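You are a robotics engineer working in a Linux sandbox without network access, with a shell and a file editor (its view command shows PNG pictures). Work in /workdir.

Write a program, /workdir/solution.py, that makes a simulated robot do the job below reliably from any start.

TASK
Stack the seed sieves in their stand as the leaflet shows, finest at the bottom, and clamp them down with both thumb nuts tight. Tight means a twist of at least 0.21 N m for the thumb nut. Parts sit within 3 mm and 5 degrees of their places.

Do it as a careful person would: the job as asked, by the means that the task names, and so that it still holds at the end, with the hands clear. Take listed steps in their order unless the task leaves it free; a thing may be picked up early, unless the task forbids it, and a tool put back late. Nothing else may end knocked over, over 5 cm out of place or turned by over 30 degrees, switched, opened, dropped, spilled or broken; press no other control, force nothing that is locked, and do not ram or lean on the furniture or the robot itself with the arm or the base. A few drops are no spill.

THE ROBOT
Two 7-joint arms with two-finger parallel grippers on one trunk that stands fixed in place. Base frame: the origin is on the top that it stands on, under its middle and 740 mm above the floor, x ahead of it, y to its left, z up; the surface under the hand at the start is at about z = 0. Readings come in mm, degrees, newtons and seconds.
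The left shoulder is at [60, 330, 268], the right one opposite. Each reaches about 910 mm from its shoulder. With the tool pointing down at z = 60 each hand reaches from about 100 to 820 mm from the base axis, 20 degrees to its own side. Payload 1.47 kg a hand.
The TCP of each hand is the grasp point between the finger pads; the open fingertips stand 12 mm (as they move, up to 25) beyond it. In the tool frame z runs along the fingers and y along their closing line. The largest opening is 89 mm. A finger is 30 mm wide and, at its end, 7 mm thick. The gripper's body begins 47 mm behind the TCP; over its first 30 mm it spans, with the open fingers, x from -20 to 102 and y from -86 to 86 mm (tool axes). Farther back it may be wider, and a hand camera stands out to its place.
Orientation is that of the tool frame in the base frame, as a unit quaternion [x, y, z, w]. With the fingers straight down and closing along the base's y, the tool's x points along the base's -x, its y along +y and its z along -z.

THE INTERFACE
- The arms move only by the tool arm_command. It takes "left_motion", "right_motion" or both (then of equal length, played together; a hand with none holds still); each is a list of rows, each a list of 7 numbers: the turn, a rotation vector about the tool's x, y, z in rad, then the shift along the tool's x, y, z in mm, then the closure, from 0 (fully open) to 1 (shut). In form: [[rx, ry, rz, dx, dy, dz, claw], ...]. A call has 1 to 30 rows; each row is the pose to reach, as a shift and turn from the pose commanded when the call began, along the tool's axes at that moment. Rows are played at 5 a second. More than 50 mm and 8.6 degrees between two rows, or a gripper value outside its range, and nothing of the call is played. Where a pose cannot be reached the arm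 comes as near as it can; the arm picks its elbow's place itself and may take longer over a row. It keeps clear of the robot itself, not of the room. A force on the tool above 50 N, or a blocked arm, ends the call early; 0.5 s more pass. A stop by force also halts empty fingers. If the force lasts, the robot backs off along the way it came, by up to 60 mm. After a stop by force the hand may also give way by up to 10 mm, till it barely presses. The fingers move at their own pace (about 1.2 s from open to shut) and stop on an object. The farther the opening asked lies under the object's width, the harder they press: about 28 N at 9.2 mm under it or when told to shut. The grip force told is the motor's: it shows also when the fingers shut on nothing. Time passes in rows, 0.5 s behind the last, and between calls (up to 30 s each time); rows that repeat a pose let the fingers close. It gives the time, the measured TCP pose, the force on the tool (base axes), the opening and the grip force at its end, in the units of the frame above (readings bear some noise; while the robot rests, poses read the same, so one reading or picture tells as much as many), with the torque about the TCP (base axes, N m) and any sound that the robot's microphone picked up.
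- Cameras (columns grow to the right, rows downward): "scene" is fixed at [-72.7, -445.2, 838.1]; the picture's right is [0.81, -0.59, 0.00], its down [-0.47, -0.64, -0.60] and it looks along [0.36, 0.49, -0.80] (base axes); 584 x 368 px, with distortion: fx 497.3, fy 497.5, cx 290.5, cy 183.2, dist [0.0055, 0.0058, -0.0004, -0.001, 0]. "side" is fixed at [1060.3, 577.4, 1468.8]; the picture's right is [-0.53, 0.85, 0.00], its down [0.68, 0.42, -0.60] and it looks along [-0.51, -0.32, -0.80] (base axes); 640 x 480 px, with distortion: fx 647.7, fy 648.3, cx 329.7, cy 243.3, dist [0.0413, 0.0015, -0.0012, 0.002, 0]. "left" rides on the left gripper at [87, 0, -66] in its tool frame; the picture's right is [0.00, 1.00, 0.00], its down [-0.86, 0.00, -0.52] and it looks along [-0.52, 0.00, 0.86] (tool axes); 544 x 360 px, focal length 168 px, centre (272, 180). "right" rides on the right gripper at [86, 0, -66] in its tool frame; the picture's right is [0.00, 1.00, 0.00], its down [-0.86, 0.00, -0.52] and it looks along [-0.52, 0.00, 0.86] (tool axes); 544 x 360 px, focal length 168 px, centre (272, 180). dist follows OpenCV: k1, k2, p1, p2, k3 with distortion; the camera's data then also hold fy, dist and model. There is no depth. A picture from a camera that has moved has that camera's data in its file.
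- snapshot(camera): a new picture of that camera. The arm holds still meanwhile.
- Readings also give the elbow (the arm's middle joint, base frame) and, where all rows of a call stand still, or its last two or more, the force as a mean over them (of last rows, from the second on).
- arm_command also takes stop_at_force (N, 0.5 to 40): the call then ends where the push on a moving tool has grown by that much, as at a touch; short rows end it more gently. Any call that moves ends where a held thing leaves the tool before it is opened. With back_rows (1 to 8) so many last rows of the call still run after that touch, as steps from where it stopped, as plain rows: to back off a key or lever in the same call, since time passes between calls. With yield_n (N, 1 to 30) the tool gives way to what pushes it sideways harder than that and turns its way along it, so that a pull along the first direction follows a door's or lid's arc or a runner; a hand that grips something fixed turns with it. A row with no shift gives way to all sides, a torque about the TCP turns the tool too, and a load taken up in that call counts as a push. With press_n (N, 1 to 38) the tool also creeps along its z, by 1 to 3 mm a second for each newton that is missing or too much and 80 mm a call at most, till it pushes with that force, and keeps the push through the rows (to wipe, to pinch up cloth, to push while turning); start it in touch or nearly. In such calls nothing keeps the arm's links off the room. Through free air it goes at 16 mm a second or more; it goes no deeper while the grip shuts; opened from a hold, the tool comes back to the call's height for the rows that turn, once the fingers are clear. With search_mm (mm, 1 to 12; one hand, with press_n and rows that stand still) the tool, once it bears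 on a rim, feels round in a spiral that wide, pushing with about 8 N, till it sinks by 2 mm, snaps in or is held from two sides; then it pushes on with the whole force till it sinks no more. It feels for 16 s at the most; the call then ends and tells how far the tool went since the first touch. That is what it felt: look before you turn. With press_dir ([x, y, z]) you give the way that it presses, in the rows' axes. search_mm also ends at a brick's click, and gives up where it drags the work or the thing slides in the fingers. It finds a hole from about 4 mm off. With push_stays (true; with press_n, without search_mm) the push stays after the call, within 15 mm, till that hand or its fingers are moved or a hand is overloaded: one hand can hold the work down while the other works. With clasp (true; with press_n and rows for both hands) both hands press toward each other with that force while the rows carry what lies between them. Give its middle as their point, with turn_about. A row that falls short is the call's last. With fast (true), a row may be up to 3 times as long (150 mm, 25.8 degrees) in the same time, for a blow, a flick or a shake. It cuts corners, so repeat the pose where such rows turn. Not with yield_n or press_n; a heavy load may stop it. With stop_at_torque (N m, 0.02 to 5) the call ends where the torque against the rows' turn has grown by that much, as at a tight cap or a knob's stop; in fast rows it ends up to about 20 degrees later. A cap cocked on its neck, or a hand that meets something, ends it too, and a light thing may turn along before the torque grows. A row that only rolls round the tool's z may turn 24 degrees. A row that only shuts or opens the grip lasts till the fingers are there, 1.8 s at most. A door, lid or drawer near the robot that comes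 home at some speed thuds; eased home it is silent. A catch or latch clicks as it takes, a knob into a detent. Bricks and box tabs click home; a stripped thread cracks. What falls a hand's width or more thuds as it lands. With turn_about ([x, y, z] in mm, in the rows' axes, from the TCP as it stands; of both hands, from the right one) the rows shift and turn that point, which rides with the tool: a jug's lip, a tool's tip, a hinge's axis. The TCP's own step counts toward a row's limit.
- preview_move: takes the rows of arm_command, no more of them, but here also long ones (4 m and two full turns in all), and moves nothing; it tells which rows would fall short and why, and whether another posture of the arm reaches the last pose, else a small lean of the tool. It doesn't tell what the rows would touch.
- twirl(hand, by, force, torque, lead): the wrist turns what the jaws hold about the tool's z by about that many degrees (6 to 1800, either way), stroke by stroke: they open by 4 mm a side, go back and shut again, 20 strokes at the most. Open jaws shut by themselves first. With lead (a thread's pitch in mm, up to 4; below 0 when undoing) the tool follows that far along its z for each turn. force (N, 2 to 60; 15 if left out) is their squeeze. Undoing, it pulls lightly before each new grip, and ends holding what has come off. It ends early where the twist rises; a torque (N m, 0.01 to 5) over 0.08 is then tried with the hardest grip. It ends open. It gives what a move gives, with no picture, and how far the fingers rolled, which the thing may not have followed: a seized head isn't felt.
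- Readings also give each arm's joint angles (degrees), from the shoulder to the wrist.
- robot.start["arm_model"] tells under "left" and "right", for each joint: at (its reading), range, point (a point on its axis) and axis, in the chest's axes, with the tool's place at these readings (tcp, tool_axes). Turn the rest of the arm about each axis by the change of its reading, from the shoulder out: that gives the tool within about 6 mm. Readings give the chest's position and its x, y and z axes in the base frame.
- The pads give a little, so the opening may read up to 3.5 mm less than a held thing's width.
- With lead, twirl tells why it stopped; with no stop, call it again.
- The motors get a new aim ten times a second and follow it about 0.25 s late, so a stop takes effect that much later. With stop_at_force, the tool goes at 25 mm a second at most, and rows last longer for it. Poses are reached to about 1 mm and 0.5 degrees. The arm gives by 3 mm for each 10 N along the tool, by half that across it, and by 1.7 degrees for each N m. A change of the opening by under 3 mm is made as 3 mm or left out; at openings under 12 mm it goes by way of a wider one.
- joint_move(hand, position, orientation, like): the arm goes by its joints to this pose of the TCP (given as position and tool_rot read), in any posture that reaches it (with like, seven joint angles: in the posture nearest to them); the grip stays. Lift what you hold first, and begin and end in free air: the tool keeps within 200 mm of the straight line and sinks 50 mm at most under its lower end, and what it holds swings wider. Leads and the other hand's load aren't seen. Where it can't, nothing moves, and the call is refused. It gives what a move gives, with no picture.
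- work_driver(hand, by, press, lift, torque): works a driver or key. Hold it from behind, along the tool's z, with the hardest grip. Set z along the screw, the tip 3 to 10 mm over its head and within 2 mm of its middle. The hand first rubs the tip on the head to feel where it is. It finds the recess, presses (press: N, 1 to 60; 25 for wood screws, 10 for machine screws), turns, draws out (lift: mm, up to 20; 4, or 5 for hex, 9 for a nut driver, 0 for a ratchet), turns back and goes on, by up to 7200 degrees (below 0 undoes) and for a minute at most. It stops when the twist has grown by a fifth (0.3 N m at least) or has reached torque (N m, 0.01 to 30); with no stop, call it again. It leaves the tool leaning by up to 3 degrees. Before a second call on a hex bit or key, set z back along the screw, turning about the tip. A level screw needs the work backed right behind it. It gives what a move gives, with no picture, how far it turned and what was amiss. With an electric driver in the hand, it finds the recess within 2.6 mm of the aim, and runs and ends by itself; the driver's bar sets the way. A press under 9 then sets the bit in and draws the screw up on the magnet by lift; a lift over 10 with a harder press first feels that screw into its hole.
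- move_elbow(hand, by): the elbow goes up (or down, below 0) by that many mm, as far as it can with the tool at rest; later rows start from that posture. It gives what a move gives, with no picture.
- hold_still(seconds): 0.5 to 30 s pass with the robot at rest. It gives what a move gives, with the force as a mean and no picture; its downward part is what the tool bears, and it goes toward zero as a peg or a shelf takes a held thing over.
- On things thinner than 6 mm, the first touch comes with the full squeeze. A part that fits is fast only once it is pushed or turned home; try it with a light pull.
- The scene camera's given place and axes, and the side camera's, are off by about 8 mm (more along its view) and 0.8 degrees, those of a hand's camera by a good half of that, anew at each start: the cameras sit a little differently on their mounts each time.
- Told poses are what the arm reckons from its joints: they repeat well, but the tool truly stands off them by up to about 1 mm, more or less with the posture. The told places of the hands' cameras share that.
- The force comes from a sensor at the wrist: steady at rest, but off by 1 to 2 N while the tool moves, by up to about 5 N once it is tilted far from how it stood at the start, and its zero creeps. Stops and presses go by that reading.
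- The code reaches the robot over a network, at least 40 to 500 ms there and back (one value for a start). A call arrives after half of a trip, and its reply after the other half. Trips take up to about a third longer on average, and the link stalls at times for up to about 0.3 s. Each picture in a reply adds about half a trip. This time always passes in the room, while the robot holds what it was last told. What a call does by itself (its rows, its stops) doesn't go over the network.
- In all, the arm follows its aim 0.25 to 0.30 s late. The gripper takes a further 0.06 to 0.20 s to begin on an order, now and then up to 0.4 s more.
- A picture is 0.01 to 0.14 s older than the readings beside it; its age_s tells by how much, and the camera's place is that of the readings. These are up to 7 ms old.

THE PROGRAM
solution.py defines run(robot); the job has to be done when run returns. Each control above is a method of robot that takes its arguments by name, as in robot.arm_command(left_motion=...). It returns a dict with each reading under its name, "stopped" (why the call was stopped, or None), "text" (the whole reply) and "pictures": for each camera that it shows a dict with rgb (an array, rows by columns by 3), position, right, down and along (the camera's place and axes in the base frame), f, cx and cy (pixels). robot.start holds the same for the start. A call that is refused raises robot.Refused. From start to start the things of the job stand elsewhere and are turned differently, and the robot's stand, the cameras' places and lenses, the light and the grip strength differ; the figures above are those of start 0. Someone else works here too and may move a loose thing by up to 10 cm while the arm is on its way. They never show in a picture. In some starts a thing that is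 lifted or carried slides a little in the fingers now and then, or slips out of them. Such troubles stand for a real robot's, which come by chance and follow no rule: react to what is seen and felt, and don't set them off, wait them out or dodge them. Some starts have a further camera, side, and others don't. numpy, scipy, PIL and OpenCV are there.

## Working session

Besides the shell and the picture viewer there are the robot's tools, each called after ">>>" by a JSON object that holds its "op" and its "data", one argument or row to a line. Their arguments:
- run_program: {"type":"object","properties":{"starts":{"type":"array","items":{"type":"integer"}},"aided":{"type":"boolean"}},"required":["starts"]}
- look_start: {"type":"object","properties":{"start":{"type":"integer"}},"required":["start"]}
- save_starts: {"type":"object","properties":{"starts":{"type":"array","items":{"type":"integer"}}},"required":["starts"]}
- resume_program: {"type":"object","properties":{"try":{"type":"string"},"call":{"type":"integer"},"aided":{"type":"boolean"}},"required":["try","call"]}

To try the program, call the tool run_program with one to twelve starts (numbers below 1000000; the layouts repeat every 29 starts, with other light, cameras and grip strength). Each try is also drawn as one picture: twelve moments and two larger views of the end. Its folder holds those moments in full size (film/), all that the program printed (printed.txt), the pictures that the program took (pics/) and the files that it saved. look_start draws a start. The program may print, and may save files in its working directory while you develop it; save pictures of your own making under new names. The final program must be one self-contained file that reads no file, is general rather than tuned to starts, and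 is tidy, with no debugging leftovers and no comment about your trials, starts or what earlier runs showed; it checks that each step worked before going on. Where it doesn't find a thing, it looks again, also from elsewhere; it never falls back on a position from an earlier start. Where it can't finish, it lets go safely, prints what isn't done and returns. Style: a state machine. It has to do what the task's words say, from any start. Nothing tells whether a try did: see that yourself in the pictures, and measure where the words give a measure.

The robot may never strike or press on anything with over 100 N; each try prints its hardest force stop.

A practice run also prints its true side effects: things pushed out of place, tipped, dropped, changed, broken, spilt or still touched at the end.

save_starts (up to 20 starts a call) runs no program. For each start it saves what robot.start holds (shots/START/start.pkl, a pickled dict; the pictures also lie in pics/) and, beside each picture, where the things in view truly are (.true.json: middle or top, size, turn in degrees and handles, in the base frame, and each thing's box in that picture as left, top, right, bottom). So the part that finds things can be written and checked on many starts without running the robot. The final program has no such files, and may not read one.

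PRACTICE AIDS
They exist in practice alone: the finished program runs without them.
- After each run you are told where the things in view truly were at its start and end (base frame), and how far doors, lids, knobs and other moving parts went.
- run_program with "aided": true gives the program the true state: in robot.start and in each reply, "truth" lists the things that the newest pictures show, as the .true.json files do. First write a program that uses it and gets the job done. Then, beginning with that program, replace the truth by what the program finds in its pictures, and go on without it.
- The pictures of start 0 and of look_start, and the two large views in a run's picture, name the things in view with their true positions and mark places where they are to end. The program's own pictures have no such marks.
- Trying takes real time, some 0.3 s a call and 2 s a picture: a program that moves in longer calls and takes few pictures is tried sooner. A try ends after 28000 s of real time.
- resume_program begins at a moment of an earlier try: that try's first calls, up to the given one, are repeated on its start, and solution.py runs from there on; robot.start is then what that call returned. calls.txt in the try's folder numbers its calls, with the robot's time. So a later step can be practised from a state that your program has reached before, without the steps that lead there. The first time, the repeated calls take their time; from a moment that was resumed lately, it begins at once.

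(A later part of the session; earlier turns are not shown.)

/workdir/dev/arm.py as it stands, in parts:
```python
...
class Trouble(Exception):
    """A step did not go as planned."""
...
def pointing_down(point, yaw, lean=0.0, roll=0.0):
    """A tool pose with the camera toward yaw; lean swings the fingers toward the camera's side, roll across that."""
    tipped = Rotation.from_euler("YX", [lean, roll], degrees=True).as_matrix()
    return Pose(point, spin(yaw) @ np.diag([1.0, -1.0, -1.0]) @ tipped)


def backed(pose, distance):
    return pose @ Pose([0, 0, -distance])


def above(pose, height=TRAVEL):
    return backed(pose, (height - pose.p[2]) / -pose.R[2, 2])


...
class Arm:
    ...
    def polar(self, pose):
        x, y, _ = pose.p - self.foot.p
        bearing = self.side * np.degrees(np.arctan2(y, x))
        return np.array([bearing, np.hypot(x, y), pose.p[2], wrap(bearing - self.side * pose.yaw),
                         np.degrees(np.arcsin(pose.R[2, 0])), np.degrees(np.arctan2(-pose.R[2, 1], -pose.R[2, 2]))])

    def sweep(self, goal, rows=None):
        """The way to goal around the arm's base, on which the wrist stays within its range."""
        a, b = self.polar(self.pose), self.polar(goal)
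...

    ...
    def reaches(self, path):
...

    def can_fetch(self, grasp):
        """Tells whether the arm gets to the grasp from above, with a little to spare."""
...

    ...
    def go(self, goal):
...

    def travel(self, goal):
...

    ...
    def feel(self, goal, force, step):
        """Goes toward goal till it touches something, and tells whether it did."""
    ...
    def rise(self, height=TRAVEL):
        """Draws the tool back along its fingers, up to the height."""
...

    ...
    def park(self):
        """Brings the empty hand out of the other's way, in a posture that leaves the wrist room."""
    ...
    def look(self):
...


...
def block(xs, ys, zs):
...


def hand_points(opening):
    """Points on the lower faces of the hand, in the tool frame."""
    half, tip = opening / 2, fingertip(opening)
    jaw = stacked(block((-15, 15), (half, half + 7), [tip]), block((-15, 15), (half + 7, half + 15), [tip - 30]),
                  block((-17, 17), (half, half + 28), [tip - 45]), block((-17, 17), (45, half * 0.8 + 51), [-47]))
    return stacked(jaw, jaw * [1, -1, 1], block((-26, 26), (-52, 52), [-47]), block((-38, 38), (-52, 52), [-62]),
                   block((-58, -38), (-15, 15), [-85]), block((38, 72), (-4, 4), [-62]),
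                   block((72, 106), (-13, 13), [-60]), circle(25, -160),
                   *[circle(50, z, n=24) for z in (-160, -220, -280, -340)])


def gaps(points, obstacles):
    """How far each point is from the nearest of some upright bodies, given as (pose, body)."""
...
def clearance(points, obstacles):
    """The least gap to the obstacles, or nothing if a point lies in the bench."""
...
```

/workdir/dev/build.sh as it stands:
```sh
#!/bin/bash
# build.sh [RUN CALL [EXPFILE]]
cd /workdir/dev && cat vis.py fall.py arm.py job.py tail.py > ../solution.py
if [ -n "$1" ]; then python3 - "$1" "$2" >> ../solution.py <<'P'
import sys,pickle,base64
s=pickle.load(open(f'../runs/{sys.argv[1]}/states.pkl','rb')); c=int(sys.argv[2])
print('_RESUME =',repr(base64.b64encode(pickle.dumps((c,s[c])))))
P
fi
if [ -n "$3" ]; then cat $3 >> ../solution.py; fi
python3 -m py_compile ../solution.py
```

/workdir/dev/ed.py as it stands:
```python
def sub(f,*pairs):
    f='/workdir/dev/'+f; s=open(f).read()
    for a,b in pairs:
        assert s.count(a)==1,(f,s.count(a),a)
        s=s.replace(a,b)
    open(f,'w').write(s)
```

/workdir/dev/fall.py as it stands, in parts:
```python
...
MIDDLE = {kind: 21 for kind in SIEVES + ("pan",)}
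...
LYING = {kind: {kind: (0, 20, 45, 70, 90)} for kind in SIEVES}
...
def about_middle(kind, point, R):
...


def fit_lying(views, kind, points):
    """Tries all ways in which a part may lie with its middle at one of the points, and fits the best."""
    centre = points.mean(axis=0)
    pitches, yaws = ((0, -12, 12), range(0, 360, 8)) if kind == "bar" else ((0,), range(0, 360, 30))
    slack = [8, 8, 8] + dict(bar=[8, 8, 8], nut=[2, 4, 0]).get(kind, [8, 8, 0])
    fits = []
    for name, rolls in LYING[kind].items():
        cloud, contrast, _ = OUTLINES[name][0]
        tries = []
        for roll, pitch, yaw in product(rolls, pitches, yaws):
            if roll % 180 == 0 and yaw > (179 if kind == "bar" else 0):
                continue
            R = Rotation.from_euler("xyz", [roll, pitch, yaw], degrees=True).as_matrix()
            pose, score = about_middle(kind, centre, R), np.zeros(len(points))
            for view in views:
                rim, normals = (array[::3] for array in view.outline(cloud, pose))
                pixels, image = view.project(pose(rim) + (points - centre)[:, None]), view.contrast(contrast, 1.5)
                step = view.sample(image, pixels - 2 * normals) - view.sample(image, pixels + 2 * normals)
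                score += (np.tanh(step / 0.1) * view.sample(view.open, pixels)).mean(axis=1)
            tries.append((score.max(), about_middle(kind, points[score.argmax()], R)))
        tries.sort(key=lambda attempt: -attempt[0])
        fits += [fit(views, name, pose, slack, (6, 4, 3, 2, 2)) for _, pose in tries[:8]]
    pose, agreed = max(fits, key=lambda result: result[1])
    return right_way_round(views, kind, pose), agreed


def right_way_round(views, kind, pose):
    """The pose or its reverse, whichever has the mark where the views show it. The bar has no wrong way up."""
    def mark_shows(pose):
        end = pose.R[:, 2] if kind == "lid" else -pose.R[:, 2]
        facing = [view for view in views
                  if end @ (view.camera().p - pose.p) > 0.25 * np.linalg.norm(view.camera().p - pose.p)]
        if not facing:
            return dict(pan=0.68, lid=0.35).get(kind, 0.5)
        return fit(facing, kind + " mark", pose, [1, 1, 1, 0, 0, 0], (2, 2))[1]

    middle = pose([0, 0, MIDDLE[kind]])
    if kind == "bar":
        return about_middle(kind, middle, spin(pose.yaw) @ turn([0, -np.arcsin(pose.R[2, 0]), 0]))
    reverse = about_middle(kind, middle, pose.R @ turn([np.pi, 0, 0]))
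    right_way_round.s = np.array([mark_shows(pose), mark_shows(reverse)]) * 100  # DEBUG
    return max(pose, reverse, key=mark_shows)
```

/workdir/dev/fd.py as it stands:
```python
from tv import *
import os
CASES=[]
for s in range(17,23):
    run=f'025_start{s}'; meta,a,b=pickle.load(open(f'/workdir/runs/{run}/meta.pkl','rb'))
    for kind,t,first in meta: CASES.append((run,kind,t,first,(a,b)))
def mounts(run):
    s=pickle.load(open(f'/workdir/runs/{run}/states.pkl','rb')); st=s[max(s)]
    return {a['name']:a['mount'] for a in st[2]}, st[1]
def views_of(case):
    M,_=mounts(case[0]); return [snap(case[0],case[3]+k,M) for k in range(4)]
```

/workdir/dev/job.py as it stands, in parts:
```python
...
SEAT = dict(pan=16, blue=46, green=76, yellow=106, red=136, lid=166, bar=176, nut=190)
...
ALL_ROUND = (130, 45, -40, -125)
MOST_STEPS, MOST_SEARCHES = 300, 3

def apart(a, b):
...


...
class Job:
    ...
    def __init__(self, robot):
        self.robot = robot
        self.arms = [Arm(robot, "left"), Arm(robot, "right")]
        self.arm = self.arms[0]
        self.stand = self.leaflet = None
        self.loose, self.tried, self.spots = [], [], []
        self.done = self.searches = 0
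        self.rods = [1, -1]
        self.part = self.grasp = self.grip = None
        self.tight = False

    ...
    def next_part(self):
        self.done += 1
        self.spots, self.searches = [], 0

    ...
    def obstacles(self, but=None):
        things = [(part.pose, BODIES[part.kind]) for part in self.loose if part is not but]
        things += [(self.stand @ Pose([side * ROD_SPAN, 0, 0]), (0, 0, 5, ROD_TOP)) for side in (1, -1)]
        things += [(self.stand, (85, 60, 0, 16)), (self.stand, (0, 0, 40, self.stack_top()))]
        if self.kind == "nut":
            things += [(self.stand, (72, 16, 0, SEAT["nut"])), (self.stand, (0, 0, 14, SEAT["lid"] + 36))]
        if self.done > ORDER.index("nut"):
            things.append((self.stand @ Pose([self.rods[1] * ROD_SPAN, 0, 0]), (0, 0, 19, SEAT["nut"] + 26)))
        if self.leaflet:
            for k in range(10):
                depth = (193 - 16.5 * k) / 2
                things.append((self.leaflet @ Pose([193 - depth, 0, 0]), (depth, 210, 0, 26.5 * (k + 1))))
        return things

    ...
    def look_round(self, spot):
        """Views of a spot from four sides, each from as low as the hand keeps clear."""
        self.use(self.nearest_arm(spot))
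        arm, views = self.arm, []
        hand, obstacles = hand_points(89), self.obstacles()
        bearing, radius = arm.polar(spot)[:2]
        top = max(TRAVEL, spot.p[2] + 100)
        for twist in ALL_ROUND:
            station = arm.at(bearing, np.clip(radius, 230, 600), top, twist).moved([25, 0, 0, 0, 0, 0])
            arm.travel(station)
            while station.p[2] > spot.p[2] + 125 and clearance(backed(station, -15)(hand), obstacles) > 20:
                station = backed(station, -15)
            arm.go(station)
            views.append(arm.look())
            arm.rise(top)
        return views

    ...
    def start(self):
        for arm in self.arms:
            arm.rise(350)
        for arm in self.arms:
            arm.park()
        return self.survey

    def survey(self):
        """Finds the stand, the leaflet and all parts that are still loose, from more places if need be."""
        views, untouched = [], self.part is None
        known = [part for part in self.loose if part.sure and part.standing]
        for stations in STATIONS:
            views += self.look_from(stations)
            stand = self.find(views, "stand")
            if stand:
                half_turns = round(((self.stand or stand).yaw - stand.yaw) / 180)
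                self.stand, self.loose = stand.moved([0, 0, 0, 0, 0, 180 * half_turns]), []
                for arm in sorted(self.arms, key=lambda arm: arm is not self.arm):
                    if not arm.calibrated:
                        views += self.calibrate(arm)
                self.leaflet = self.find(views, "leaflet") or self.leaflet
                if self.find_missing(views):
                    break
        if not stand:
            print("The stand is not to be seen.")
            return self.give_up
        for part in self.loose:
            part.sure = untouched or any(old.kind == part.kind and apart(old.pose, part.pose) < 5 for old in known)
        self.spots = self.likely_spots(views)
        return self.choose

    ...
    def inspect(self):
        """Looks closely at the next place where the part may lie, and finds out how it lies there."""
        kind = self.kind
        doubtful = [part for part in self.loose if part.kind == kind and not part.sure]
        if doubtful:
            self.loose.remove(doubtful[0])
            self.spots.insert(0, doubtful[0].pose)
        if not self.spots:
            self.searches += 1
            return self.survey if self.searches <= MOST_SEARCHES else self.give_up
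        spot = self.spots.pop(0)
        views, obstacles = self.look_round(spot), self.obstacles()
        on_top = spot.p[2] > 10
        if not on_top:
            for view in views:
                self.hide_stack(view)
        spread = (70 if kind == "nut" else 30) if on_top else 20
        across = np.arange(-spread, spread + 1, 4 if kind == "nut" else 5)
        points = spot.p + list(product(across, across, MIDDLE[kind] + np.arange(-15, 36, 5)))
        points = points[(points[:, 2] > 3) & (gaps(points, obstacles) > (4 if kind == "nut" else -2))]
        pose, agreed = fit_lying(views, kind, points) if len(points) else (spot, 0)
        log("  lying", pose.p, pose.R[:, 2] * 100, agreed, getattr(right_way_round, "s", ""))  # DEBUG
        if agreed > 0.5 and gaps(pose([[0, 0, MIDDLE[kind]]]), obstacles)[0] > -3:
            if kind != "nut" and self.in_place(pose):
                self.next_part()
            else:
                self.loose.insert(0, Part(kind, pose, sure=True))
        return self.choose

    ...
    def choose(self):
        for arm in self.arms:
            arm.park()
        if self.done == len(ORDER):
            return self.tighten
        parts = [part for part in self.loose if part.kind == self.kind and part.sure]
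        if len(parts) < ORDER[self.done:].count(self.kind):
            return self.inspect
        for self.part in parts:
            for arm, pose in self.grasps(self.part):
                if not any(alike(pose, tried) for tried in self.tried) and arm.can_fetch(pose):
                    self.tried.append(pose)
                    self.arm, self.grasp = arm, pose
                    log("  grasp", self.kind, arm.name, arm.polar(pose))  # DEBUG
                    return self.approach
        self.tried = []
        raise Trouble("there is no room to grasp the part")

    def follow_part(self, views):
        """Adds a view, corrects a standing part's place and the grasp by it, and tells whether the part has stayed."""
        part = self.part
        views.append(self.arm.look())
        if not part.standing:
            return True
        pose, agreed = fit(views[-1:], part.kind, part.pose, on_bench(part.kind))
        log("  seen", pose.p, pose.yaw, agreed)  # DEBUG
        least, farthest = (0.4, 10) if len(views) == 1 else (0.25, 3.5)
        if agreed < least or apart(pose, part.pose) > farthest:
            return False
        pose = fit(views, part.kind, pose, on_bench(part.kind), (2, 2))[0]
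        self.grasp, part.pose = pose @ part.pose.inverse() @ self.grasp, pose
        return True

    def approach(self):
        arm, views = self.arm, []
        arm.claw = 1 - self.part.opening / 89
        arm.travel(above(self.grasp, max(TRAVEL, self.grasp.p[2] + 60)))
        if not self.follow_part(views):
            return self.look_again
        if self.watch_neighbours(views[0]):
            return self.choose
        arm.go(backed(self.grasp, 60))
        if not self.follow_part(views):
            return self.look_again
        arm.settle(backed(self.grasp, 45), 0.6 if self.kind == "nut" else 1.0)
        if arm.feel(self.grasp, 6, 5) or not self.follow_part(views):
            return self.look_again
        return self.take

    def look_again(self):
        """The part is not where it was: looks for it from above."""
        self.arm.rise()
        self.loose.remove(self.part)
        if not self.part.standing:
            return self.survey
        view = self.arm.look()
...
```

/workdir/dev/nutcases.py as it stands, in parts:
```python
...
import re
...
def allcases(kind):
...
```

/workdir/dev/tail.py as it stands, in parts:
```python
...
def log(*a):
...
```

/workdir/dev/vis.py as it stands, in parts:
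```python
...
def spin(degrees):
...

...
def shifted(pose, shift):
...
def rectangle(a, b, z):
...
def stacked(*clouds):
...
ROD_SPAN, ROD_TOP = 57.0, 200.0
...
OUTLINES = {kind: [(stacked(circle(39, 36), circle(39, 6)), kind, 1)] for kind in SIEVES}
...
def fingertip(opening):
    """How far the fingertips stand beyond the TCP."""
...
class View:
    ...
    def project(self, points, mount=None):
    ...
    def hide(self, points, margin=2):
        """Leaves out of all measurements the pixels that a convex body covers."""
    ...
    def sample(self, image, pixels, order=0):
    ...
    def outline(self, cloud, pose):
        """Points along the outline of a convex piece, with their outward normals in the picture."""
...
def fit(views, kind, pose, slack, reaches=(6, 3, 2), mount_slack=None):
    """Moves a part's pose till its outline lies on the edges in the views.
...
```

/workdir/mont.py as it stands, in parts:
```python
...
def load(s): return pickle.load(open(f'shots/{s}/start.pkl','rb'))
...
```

```bash
cd /workdir/dev; cp job.py old/job_v3.py; cp fall.py old/fall_v3.py; python3 - <<'E'
from ed import sub
s=open('fall.py').read()
a=s.index('def fit_lying'); b=s.index('def right_way_round')
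s=s[:a]+'''def best_middle(views, name, pose, shifts):
    """The pose so shifted that the views show the most of the outline, as (score, pose)."""
    cloud, contrast, _ = OUTLINES[name][0]
    score = np.zeros(len(shifts))
    for view in views:
        rim, normals = (array[::3] for array in view.outline(cloud, pose))
        pixels, image = view.project(pose(rim) + shifts[:, None]), view.contrast(contrast, 1.5)
        step = view.sample(image, pixels - 2 * normals) - view.sample(image, pixels + 2 * normals)
        score += (np.tanh(step / 0.1) * view.sample(view.open, pixels)).mean(axis=1)
    return score.max(), shifted(pose, shifts[score.argmax()])


def fit_lying(views, kind, points):
    """Tries all ways in which a part may lie with its middle at one of the points. Gives the best and its score.

    A nut's outline is much alike from all sides, so one that stands on an end gets the benefit of the doubt.
    """
    centre = points.mean(axis=0)
    pitches, yaws = ((0, -12, 12), range(0, 360, 8)) if kind == "bar" else ((0,), range(0, 360, 30))
    slack = [8, 8, 8] + dict(bar=[8, 8, 8], nut=[2, 4, 0]).get(kind, [8, 8, 0])
    fits = []
    for name, rolls in LYING[kind].items():
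        for roll in rolls:
            turns = [Rotation.from_euler("xyz", [roll, pitch, yaw], degrees=True).as_matrix()
                     for pitch, yaw in product(pitches, yaws) if roll % 180 or yaw < (180 if kind == "bar" else 1)]
            tries = [best_middle(views, name, about_middle(kind, centre, R), points - centre) for R in turns]
            for _, pose in sorted(tries, key=lambda attempt: -attempt[0])[:4]:
                pose, agreed = fit(views, name, pose, slack, (6, 4, 3, 2, 2))
                fits.append((pose, agreed + 0.1 * (kind == "nut" and pose.tilt < 30)))
    pose, score = max(fits, key=lambda result: result[1])
    return right_way_round(views, kind, pose), score


'''+s[b:]
open('fall.py','w').write(s)
sub('job.py',
('MOST_STEPS, MOST_SEARCHES = 300, 3','MOST_STEPS, MOST_SURVEYS = 300, 8'),
('self.done = self.searches = 0','self.done = self.surveys = 0'),
('self.spots, self.searches = [], 0','self.spots, self.surveys = [], 0'),
('''        views, untouched = [], self.part is None
''','''        self.surveys += 1
        if self.surveys > MOST_SURVEYS:
            return self.give_up
        views, untouched = [], self.part is None
'''),
('''            self.searches += 1
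            return self.survey if self.searches <= MOST_SEARCHES else self.give_up
''','''            return self.survey
'''),
('''        pose, agreed = fit_lying(views, kind, points) if len(points) else (spot, 0)
''','''        pose, score = fit_lying(views, kind, points) if views and len(points) else (spot, 0)
'''),
('pose.R[:, 2] * 100, agreed, getattr','pose.R[:, 2] * 100, score, getattr'),
('''        if agreed > 0.5 and gaps(pose([[0, 0, MIDDLE[kind]]]), obstacles)[0] > -3:
''','''        if score > dict(lid=0.42, nut=0.7).get(kind, 0.5) and gaps(pose([[0, 0, MIDDLE[kind]]]), obstacles)[0] > -3:
'''),
('''            arm.travel(station)
            while station.p[2] > spot.p[2] + 125 and clearance(backed(station, -15)(hand), obstacles) > 20:
                station = backed(station, -15)
            arm.go(station)
            views.append(arm.look())
            arm.rise(top)
''','''            low = station
            while low.p[2] > spot.p[2] + 125 and clearance(backed(low, -15)(hand), obstacles) > 20:
                low = backed(low, -15)
            if arm.reaches(arm.sweep(station, 12) + [low]):
                arm.travel(station)
                arm.go(low)
                views.append(arm.look())
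                arm.rise(top)
'''),
('''        self.tried = []
        raise Trouble("there is no room to grasp the part")
''','''        self.tried = []
        return self.nudge

    def pushes(self, part):
        """The ways to push a part into the open with shut fingers, best first, as (first, last) tool poses."""
        hand, obstacles = hand_points(0), self.obstacles(but=part)
        corners = part.pose(OUTLINES[part.kind][0][0])
        rim = stacked(*[corners + share * (np.roll(corners, 1, axis=0) - corners) for share in np.arange(0, 1, 0.2)])
        middle, tightest = part.pose([0, 0, MIDDLE[part.kind]]), min(gaps(rim, obstacles).min(), 5)
        options = []
        for heading in range(0, 360, 6):
            way = spin(heading)[:, 0]
            shifts = np.arange(0, 101, 20)[:, None] * way
            room = [gaps(rim + shift, obstacles).min() for shift in shifts]
            if min(room) < tightest - 1.5:
                continue
            behind = middle + way * (((rim - middle) @ way).min() - 18)
            for side, lean, height in product((90, -90), (0, -15, 15, -30, 30), (4, 20)):
                tips = pointing_down([*behind[:2], height + abs(lean) / 4], heading + side, lean)
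                first = backed(tips, fingertip(0))
                poses = [backed(first, distance) for distance in (60, 120, 180)] + [shifted(first, s) for s in shifts]
                gap = clearance(stacked(*[pose(hand) for pose in poses]), obstacles)
                if gap > 3 and height < middle[2]:
                    merit = 3 * min(gap, 12) + min(room[-1], 40) - abs(lean) / 3 - 40 * abs(way @ part.axis) ** 2 * 0
                    options.append((merit, first, poses[-1]))
        return [option[1:] for option in sorted(options, key=lambda option: -option[0])[:30]]

    def nudge(self):
        """The fingers cannot get round the part where it lies: pushes it a little way along the bench."""
        for first, last in self.pushes(self.part) if self.part.pose.p[2] < 70 else []:
            for arm in sorted(self.arms, key=lambda arm: apart(first, arm.foot)):
                if all(abs(arm.polar(pose)[3]) < 140 and arm.can_fetch(pose) for pose in (first, last)):
                    log("  nudge", first.p, last.p, arm.polar(first))  # DEBUG
                    self.arm, self.part.sure, arm.claw = arm, False, 1.0
                    arm.travel(above(first))
                    arm.go(backed(first, 50))
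                    if not arm.feel(first, 5, 5):
                        arm.feel(last, 4, 5)
                    arm.go(backed(shifted(arm.pose, 0.05 * (first.p - last.p)), 50))
                    arm.park()
                    return self.survey
        raise Trouble("there is no room to grasp the part")
'''),
(' - 40 * abs(way @ part.axis) ** 2 * 0',''),
('''        if self.kind == "nut":
            view.hide(self.stand(stacked(rectangle(73, 17, SEAT["bar"]), rectangle(73, 17, ROD_TOP + 15))))
''','''        if self.kind == "nut":
            view.hide(self.stand(stacked(rectangle(73, 17, SEAT["bar"]), rectangle(73, 17, ROD_TOP + 15))))
'''))
E
cat > t6.py <<'E'
from nutcases import *
exec(open('fall.py').read())
rng=np.random.default_rng(0)
for kind in ('nut','bar','lid','pan','blue','green','yellow','red'):
  out=[]
  for run,vs,c,t in allcases(kind):
    if t==0 and kind!='nut': continue
    pts=c+rng.uniform(-1,1,3)*6+(4 if kind=='nut' else 5)*np.array(list(product(range(-4,5),repeat=3)))
    p,a=fit_lying(vs,kind,pts[pts[:,2]>3]); e=np.linalg.norm(p([0,0,dict(lid=17.5,bar=7,nut=11.5).get(kind,18)])-c)
    out.append(f'{t}/{np.degrees(np.arccos(p.R[2,2])):.0f}:{a:.2f},{e:.0f}')
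  print(kind,' '.join(out),flush=True)
E
time python3 t6.py
```

```text
nut 180/179:1.06,1 180/179:1.03,2 0/0:0.64,2 90/90:0.85,1 0/1:0.96,1 0/1:0.97,1 180/176:0.85,2 180/179:1.07,2 180/180:1.06,2 0/1:1.06,1 90/90:0.95,1 0/1:1.09,0 0/2:1.09,1 180/180:1.06,1 0/0:1.10,1 180/179:1.03,2 0/0:1.06,1 90/90:0.98,1 0/1:1.10,1 0/1:0.92,1 180/177:0.98,2 0/1:1.10,1 0/1:1.05,1 0/2:1.06,1
bar 179/0:0.86,1 36/0:0.96,1 90/0:0.94,1 180/0:0.99,0 180/0:1.00,0 90/0:0.83,2
lid 142/148:0.66,1 15/13:0.98,2 142/145:0.67,2 11/10:1.00,1 11/10:0.99,1 142/145:0.51,1
pan 180/179:0.97,1 180/180:0.97,1 21/20:0.94,1 180/180:0.95,1 180/180:0.99,1
blue 22/21:1.00,1 21/20:0.89,1 20/19:1.00,1 8/8:0.86,1
green 180/179:0.87,1 90/91:0.75,1 90/90:0.80,1
yellow 180/178:0.78,1 180/175:0.76,2 180/177:0.82,2 180/177:0.80,1 90/90:0.78,1
red 180/179:0.93,1 12/12:0.88,1 8/10:0.66,1
real	1m55.105s
user	1m50.887s
sys	0m2.339s
```

```bash
cd /workdir/dev; grep "c49[0-4] " ../runs/028_start27/log.txt | cut -c1-100; ./build.sh 028_start27 492
```

```text
 850.2 c491    snap 137 truth [286.0, 62.0, 7.0] y92.0 t0 
 851.7 c492   lying [286.2  61.5  -0.4] [ -0.0   0.2 100.0] 1.00 [90.9 35.0]
 851.7 c492 == choose bar
 858.9 c494   TROUBLE there is no room to grasp the part
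 858.9 c494 == recover bar
```

>>> {"op": "resume_program", "data": {
  "try": "028_start27",
  "call": 492,
  "aided": true
}}

```text
start 27: the program ran to its end; ended at 1672 s after 322 calls; force stops 1, the hardest at 50 N; side effects: none; picture: runs/029_start27/film.png
truly, at the start (base frame, mm): catch pan middle [403.0, -212.0, 18.0], turned 17.0 degrees; blue seed sieve middle [401.0, 433.0, 18.0], turned 49.0 degrees; green seed sieve middle [476.0, -82.0, 18.0], turned 94.0 degrees; yellow seed sieve middle [504.0, 222.0, 18.0], turned 175.0 degrees; red seed sieve middle [176.0, -76.0, 18.0], turned -48.0 degrees; sieve lid middle [237.0, 230.0, 18.0], turned -74.0 degrees; clamp bar middle [167.0, 55.0, 7.0], turned 150.0 degrees; thumb nut middle [310.0, -135.0, 12.0], turned -3.0 degrees; thumb nut middle [333.0, 264.0, 12.0], turned -24.0 degrees; sieve stand middle [370.0, 100.0, 100.0], turned -90.0 degrees; seed sieve leaflet middle [694.0, 56.0, 133.0], turned -80.0 degrees
truly, at the end (base frame, mm): catch pan middle [370.0, 100.0, 34.0], turned -52.0 degrees; blue seed sieve middle [370.0, 100.0, 64.0], turned 3.0 degrees; green seed sieve middle [370.0, 99.0, 93.0], turned 91.0 degrees; yellow seed sieve middle [370.0, 100.0, 123.0], turned 76.0 degrees; red seed sieve middle [370.0, 100.0, 153.0], turned -86.0 degrees; sieve lid middle [370.0, 100.0, 183.0], turned -53.0 degrees; clamp bar middle [370.0, 100.0, 182.0], turned 90.0 degrees; thumb nut middle [370.0, 43.0, 201.0], turned 0.0 degrees; thumb nut middle [370.0, 157.0, 201.0], turned -31.0 degrees
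approach (bar): stopped in row 9 (left hand): the force on the tool passed its limit at 50 N (the readings are from after the stop); the commanded pose is now the measured one
The sieves are stacked and both nuts are tight.
END 9 1672
```

```bash
cd /workdir/dev; grep -v "found\|snap" ../runs/029_start27/log.txt | head -48 | cut -c1-200; grep "twirl" ../runs/029_start27/log.txt | cut -c1-220 | tail -6
```

```text
   0.0 c492 == choose bar
 855.8 c494 == nudge bar
 855.8 c513   nudge [293.0 -30.8  33.2] [272.2  67.1  33.2] [-52.1 379.3  33.2 -40.1  30.0  -0.0]
 880.3 c521 == survey bar
 902.7 c533   spots [276.0 141.0] [261.0 189.0] [ 621.0 -111.0]
 902.7 c533 == choose bar
 910.8 c535 == inspect bar
 931.5 c551   lying [270.5 145.9  -0.5] [  0.0  -0.1 100.0] 1.00 
 931.5 c551 == choose bar
 939.0 c554   grasp bar left [-41.2 279.6  27.0  44.1   0.0  -0.0]
 939.0 c554 == approach bar
 943.3 c556   seen [270.7 145.5   0.0] 94.69 1.00
 945.5 c558   seen [270.4 145.7   0.0] 94.62 1.00
 949.6 c560 == look_again bar
 951.8 c562 == choose bar
 956.7 c564 == inspect bar
 978.1 c580   lying [270.5 145.8  -0.5] [ -0.0   0.1 100.0] 1.00 
 978.1 c580 == choose bar
 985.6 c583   grasp bar left [ -41.2  279.7   27.0 -135.9    0.0   -0.0]
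 985.6 c583 == approach bar
 988.8 c585   seen [270.5 146.4   0.0] 94.78 1.00
 991.0 c587   seen [270.6 145.8   0.0] 94.68 1.00
 995.5 c589 == look_again bar
 997.7 c591 == choose bar
1002.8 c593 == inspect bar
1023.4 c609   lying [270.5 146.0  -0.4] [ -0.0   0.0 100.0] 1.00 
1023.4 c609 == choose bar
1030.8 c612   grasp bar left [-38.2 265.6  27.0  47.1   0.0  -0.0]
1030.8 c612 == approach bar
1035.1 c614   seen [270.8 145.9   0.0] 94.69 1.00
1037.3 c616   seen [270.7 145.6   0.0] 94.71 1.00
1041.5 c618 == look_again bar
1043.8 c620 == choose bar
1048.1 c622 == inspect bar
1068.7 c638   lying [270.5 145.8  -0.5] [  0.0  -0.1 100.0] 1.00 
1068.7 c638 == choose bar
1076.2 c641   grasp bar left [ -38.2  265.7   27.0 -132.9    0.0   -0.0]
1076.2 c641 == approach bar
1079.5 c643   seen [270.6 146.4   0.0] 94.68 1.00
1081.7 c645   seen [271.1 145.9   0.0] 94.65 1.00
1086.0 c647    ! arm_command stopped in row 9 (left hand): the force on the tool passed its limit at 50 N (the readings are from after the stop); the commanded pose is now the measured one
1086.0 c647   TROUBLE stopped in row 9 (left hand): the force on the tool passed its limit at 50 N (the readings are from after the stop); the commanded pose is now the measured one
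1086.0 c647 == recover bar
1095.2 c652 == survey bar
1117.6 c664   spots [276.0 141.0] [261.0 189.0] [ 621.0 -108.0]
1117.6 c664 == choose bar
1125.5 c667   grasp bar left [-34.8 252.6  27.0  50.6   0.0  -0.0]
1125.5 c667 == approach bar
1510.6 c757    ! twirl fingers rolled: 900.0 | strokes: 6
1544.4 c768    ! twirl fingers rolled: 209.0 | strokes: 3 | stopped: it turns too hard, or the strokes slip, at about 0.27 N m
1577.7 c778    ! twirl fingers rolled: 131.0 | strokes: 3 | stopped: it turns too hard, or the strokes slip, at about 0.26 N m
1605.6 c788    ! twirl fingers rolled: 28.0 | strokes: 2 | stopped: the twist at the wrist rose to the torque asked for
1636.2 c798    ! twirl fingers rolled: 34.0 | strokes: 2 | stopped: the twist at the wrist rose to the torque asked for
1665.1 c809    ! twirl fingers rolled: 1.0 | strokes: 2 | stopped: the twist at the wrist rose to the torque asked for
```

View /workdir/runs/029_start27/film.png

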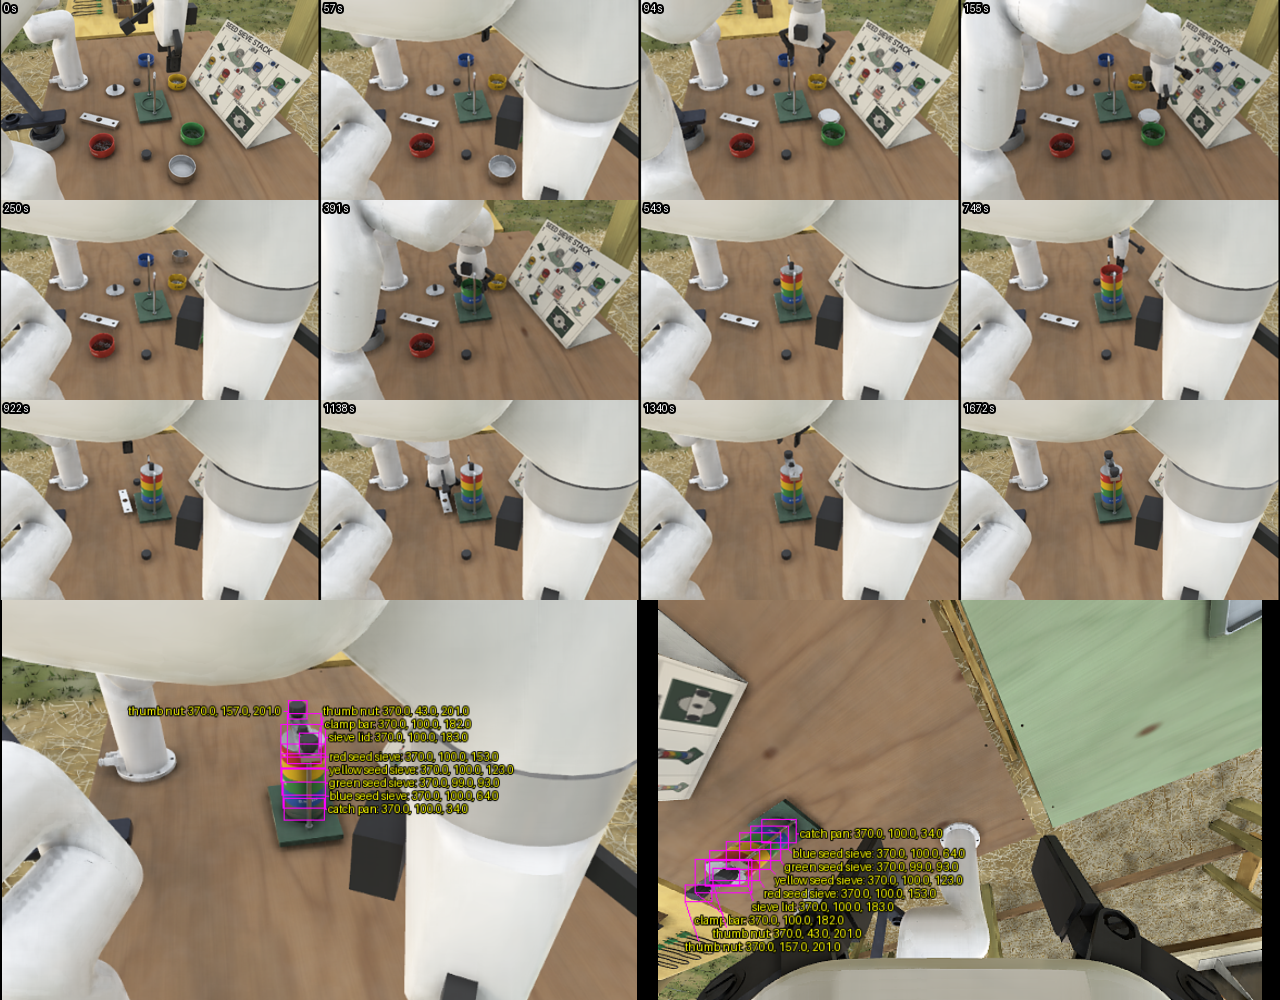

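```bash
cd /workdir/dev; grep -v "found\|snap" ../runs/029_start27/log.txt | sed -n 49,58p | cut -c1-150; grep "snap" ../runs/029_start27/log.txt | grep "c55[68]\|c64[35]\|c67[0-9]"; cat > t6.py <<'E'
from tv import *
s=pickle.load(open('/workdir/runs/029_start27/states.pkl','rb'))
for c in sorted(s):
    if s[c][0] in('look_again','recover','take') and c<690:
        r=s[c][2][0]['reading']; print(c,s[c][0],r['left_position'],r['left_opening'],r['left_ft_force'],r['left_torque'],s[c][1]['grasp'][1], r['left_joint angles'])
E
python3 t6.py
```

```text
1129.8 c669   seen [270.8 145.9   0.0] -85.19 1.00
1132.0 c671   seen [270.8 145.9   0.0] -85.33 1.00
1136.1 c674   seen [270.7 145.7   0.0] -85.38 0.97
1136.1 c674 == take bar
1138.2 c676   grip [40.1  0.0 26.9] 32.00
1140.5 c678   held [ 0.1 -0.0  0.4] 0.24 0.98 32.00
1140.5 c678 == carry bar
1142.7 c680   held [0.1 0.0 0.0] 0.23 0.85 32.00
1149.3 c683   held [-0.0 -0.1 -0.0] 0.19 0.87 32.00
1149.3 c683   stand [370.4 100.0   0.0] -89.69 1.00
 943.3 c556    snap 145 truth [270.0, 146.0, 7.0] y94.0 t0 
 945.5 c558    snap 146 truth [270.0, 146.0, 7.0] y94.0 t0 
1079.5 c643    snap 163 truth [270.0, 146.0, 7.0] y94.0 t0 
1081.7 c645    snap 164 truth [270.0, 146.0, 7.0] y94.0 t0 
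1132.0 c671    snap 170 truth [270.0, 146.0, 7.0] y94.0 t0 
1136.1 c674    snap 171 truth [270.0, 146.0, 7.0] y94.0 t0 
1138.2 c676    snap 172 truth [270.0, 146.0, 7.0] y94.0 t0 
1140.5 c678    snap 173 truth [269.0, 146.0, 242.0] y94.0 t0 
560 look_again [271.1, 145.3, 30.5] 54.0 [-0.1, 0.5, 0.2] [-0.09, -0.03, 0.01] [270.38 145.73  27.  ] [20.8, -10.2, 23.3, 167.4, 10.5, 22.1, -51.3]
589 look_again [271.4, 145.8, 30.4] 54.0 [-0.1, 0.6, -0.3] [-0.11, -0.03, 0.01] [270.58 145.86  27.  ] [-19.5, -21.4, 71.7, 165.0, 44.4, 29.0, 105.0]
618 look_again [270.1, 165.3, 30.5] 54.0 [-1.7, 1.9, 3.1] [-0.1, -0.16, 0.06] [269.06 165.51  27.  ] [21.4, -12.7, 20.1, 170.0, 11.1, 22.1, -54.5]
647 recover [269.9, 166.2, 30.8] 54.0 [-0.5, 0.6, 0.0] [-0.1, -0.09, 0.03] [269.38 165.89  27.  ] [-17.5, -23.4, 67.2, 167.1, 46.0, 30.7, 101.1]
674 take [267.4, 185.9, 26.6] 54.0 [-0.5, 0.4, 0.0] [-0.06, -0.06, 0.02] [267.48 185.66  27.  ] [22.3, -14.1, 15.8, 172.5, 10.7, 21.6, -57.8]
```

```bash
cd /workdir/dev; python3 - <<'E'
from ed import sub
sub('arm.py',('''    jaw = stacked(block((-15, 15), (half, half + 7), [tip]), block((-15, 15), (half + 7, half + 15), [tip - 30]),
                  block((-17, 17), (half, half + 28), [tip - 45]), block((-17, 17), (45, half * 0.8 + 51), [-47]))
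''','''    jaw = stacked(block((-15, 15), (half, half + 7), [tip]), block((-15, 15), (half + 7, half + 12), [tip - 7]),
                  block((-15, 15), (half + 7, half + 15), [tip - 30]), block((-17, 17), (half, half + 28), [tip - 45]),
                  block((-17, 17), (45, half * 0.8 + 51), [-47]))
'''))
sub('job.py',('arm.feel(self.grasp, 6, 5) or','arm.feel(self.grasp, 6, 3) or'),('if not arm.feel(first, 5, 5):','if not arm.feel(first, 5, 3):'))
E
./build.sh; df -h /workdir | tail -1; du -sh ../runs
```

```text
/dev/vda        252G  6.7G   75G   9% /
5.1G	../runs
```

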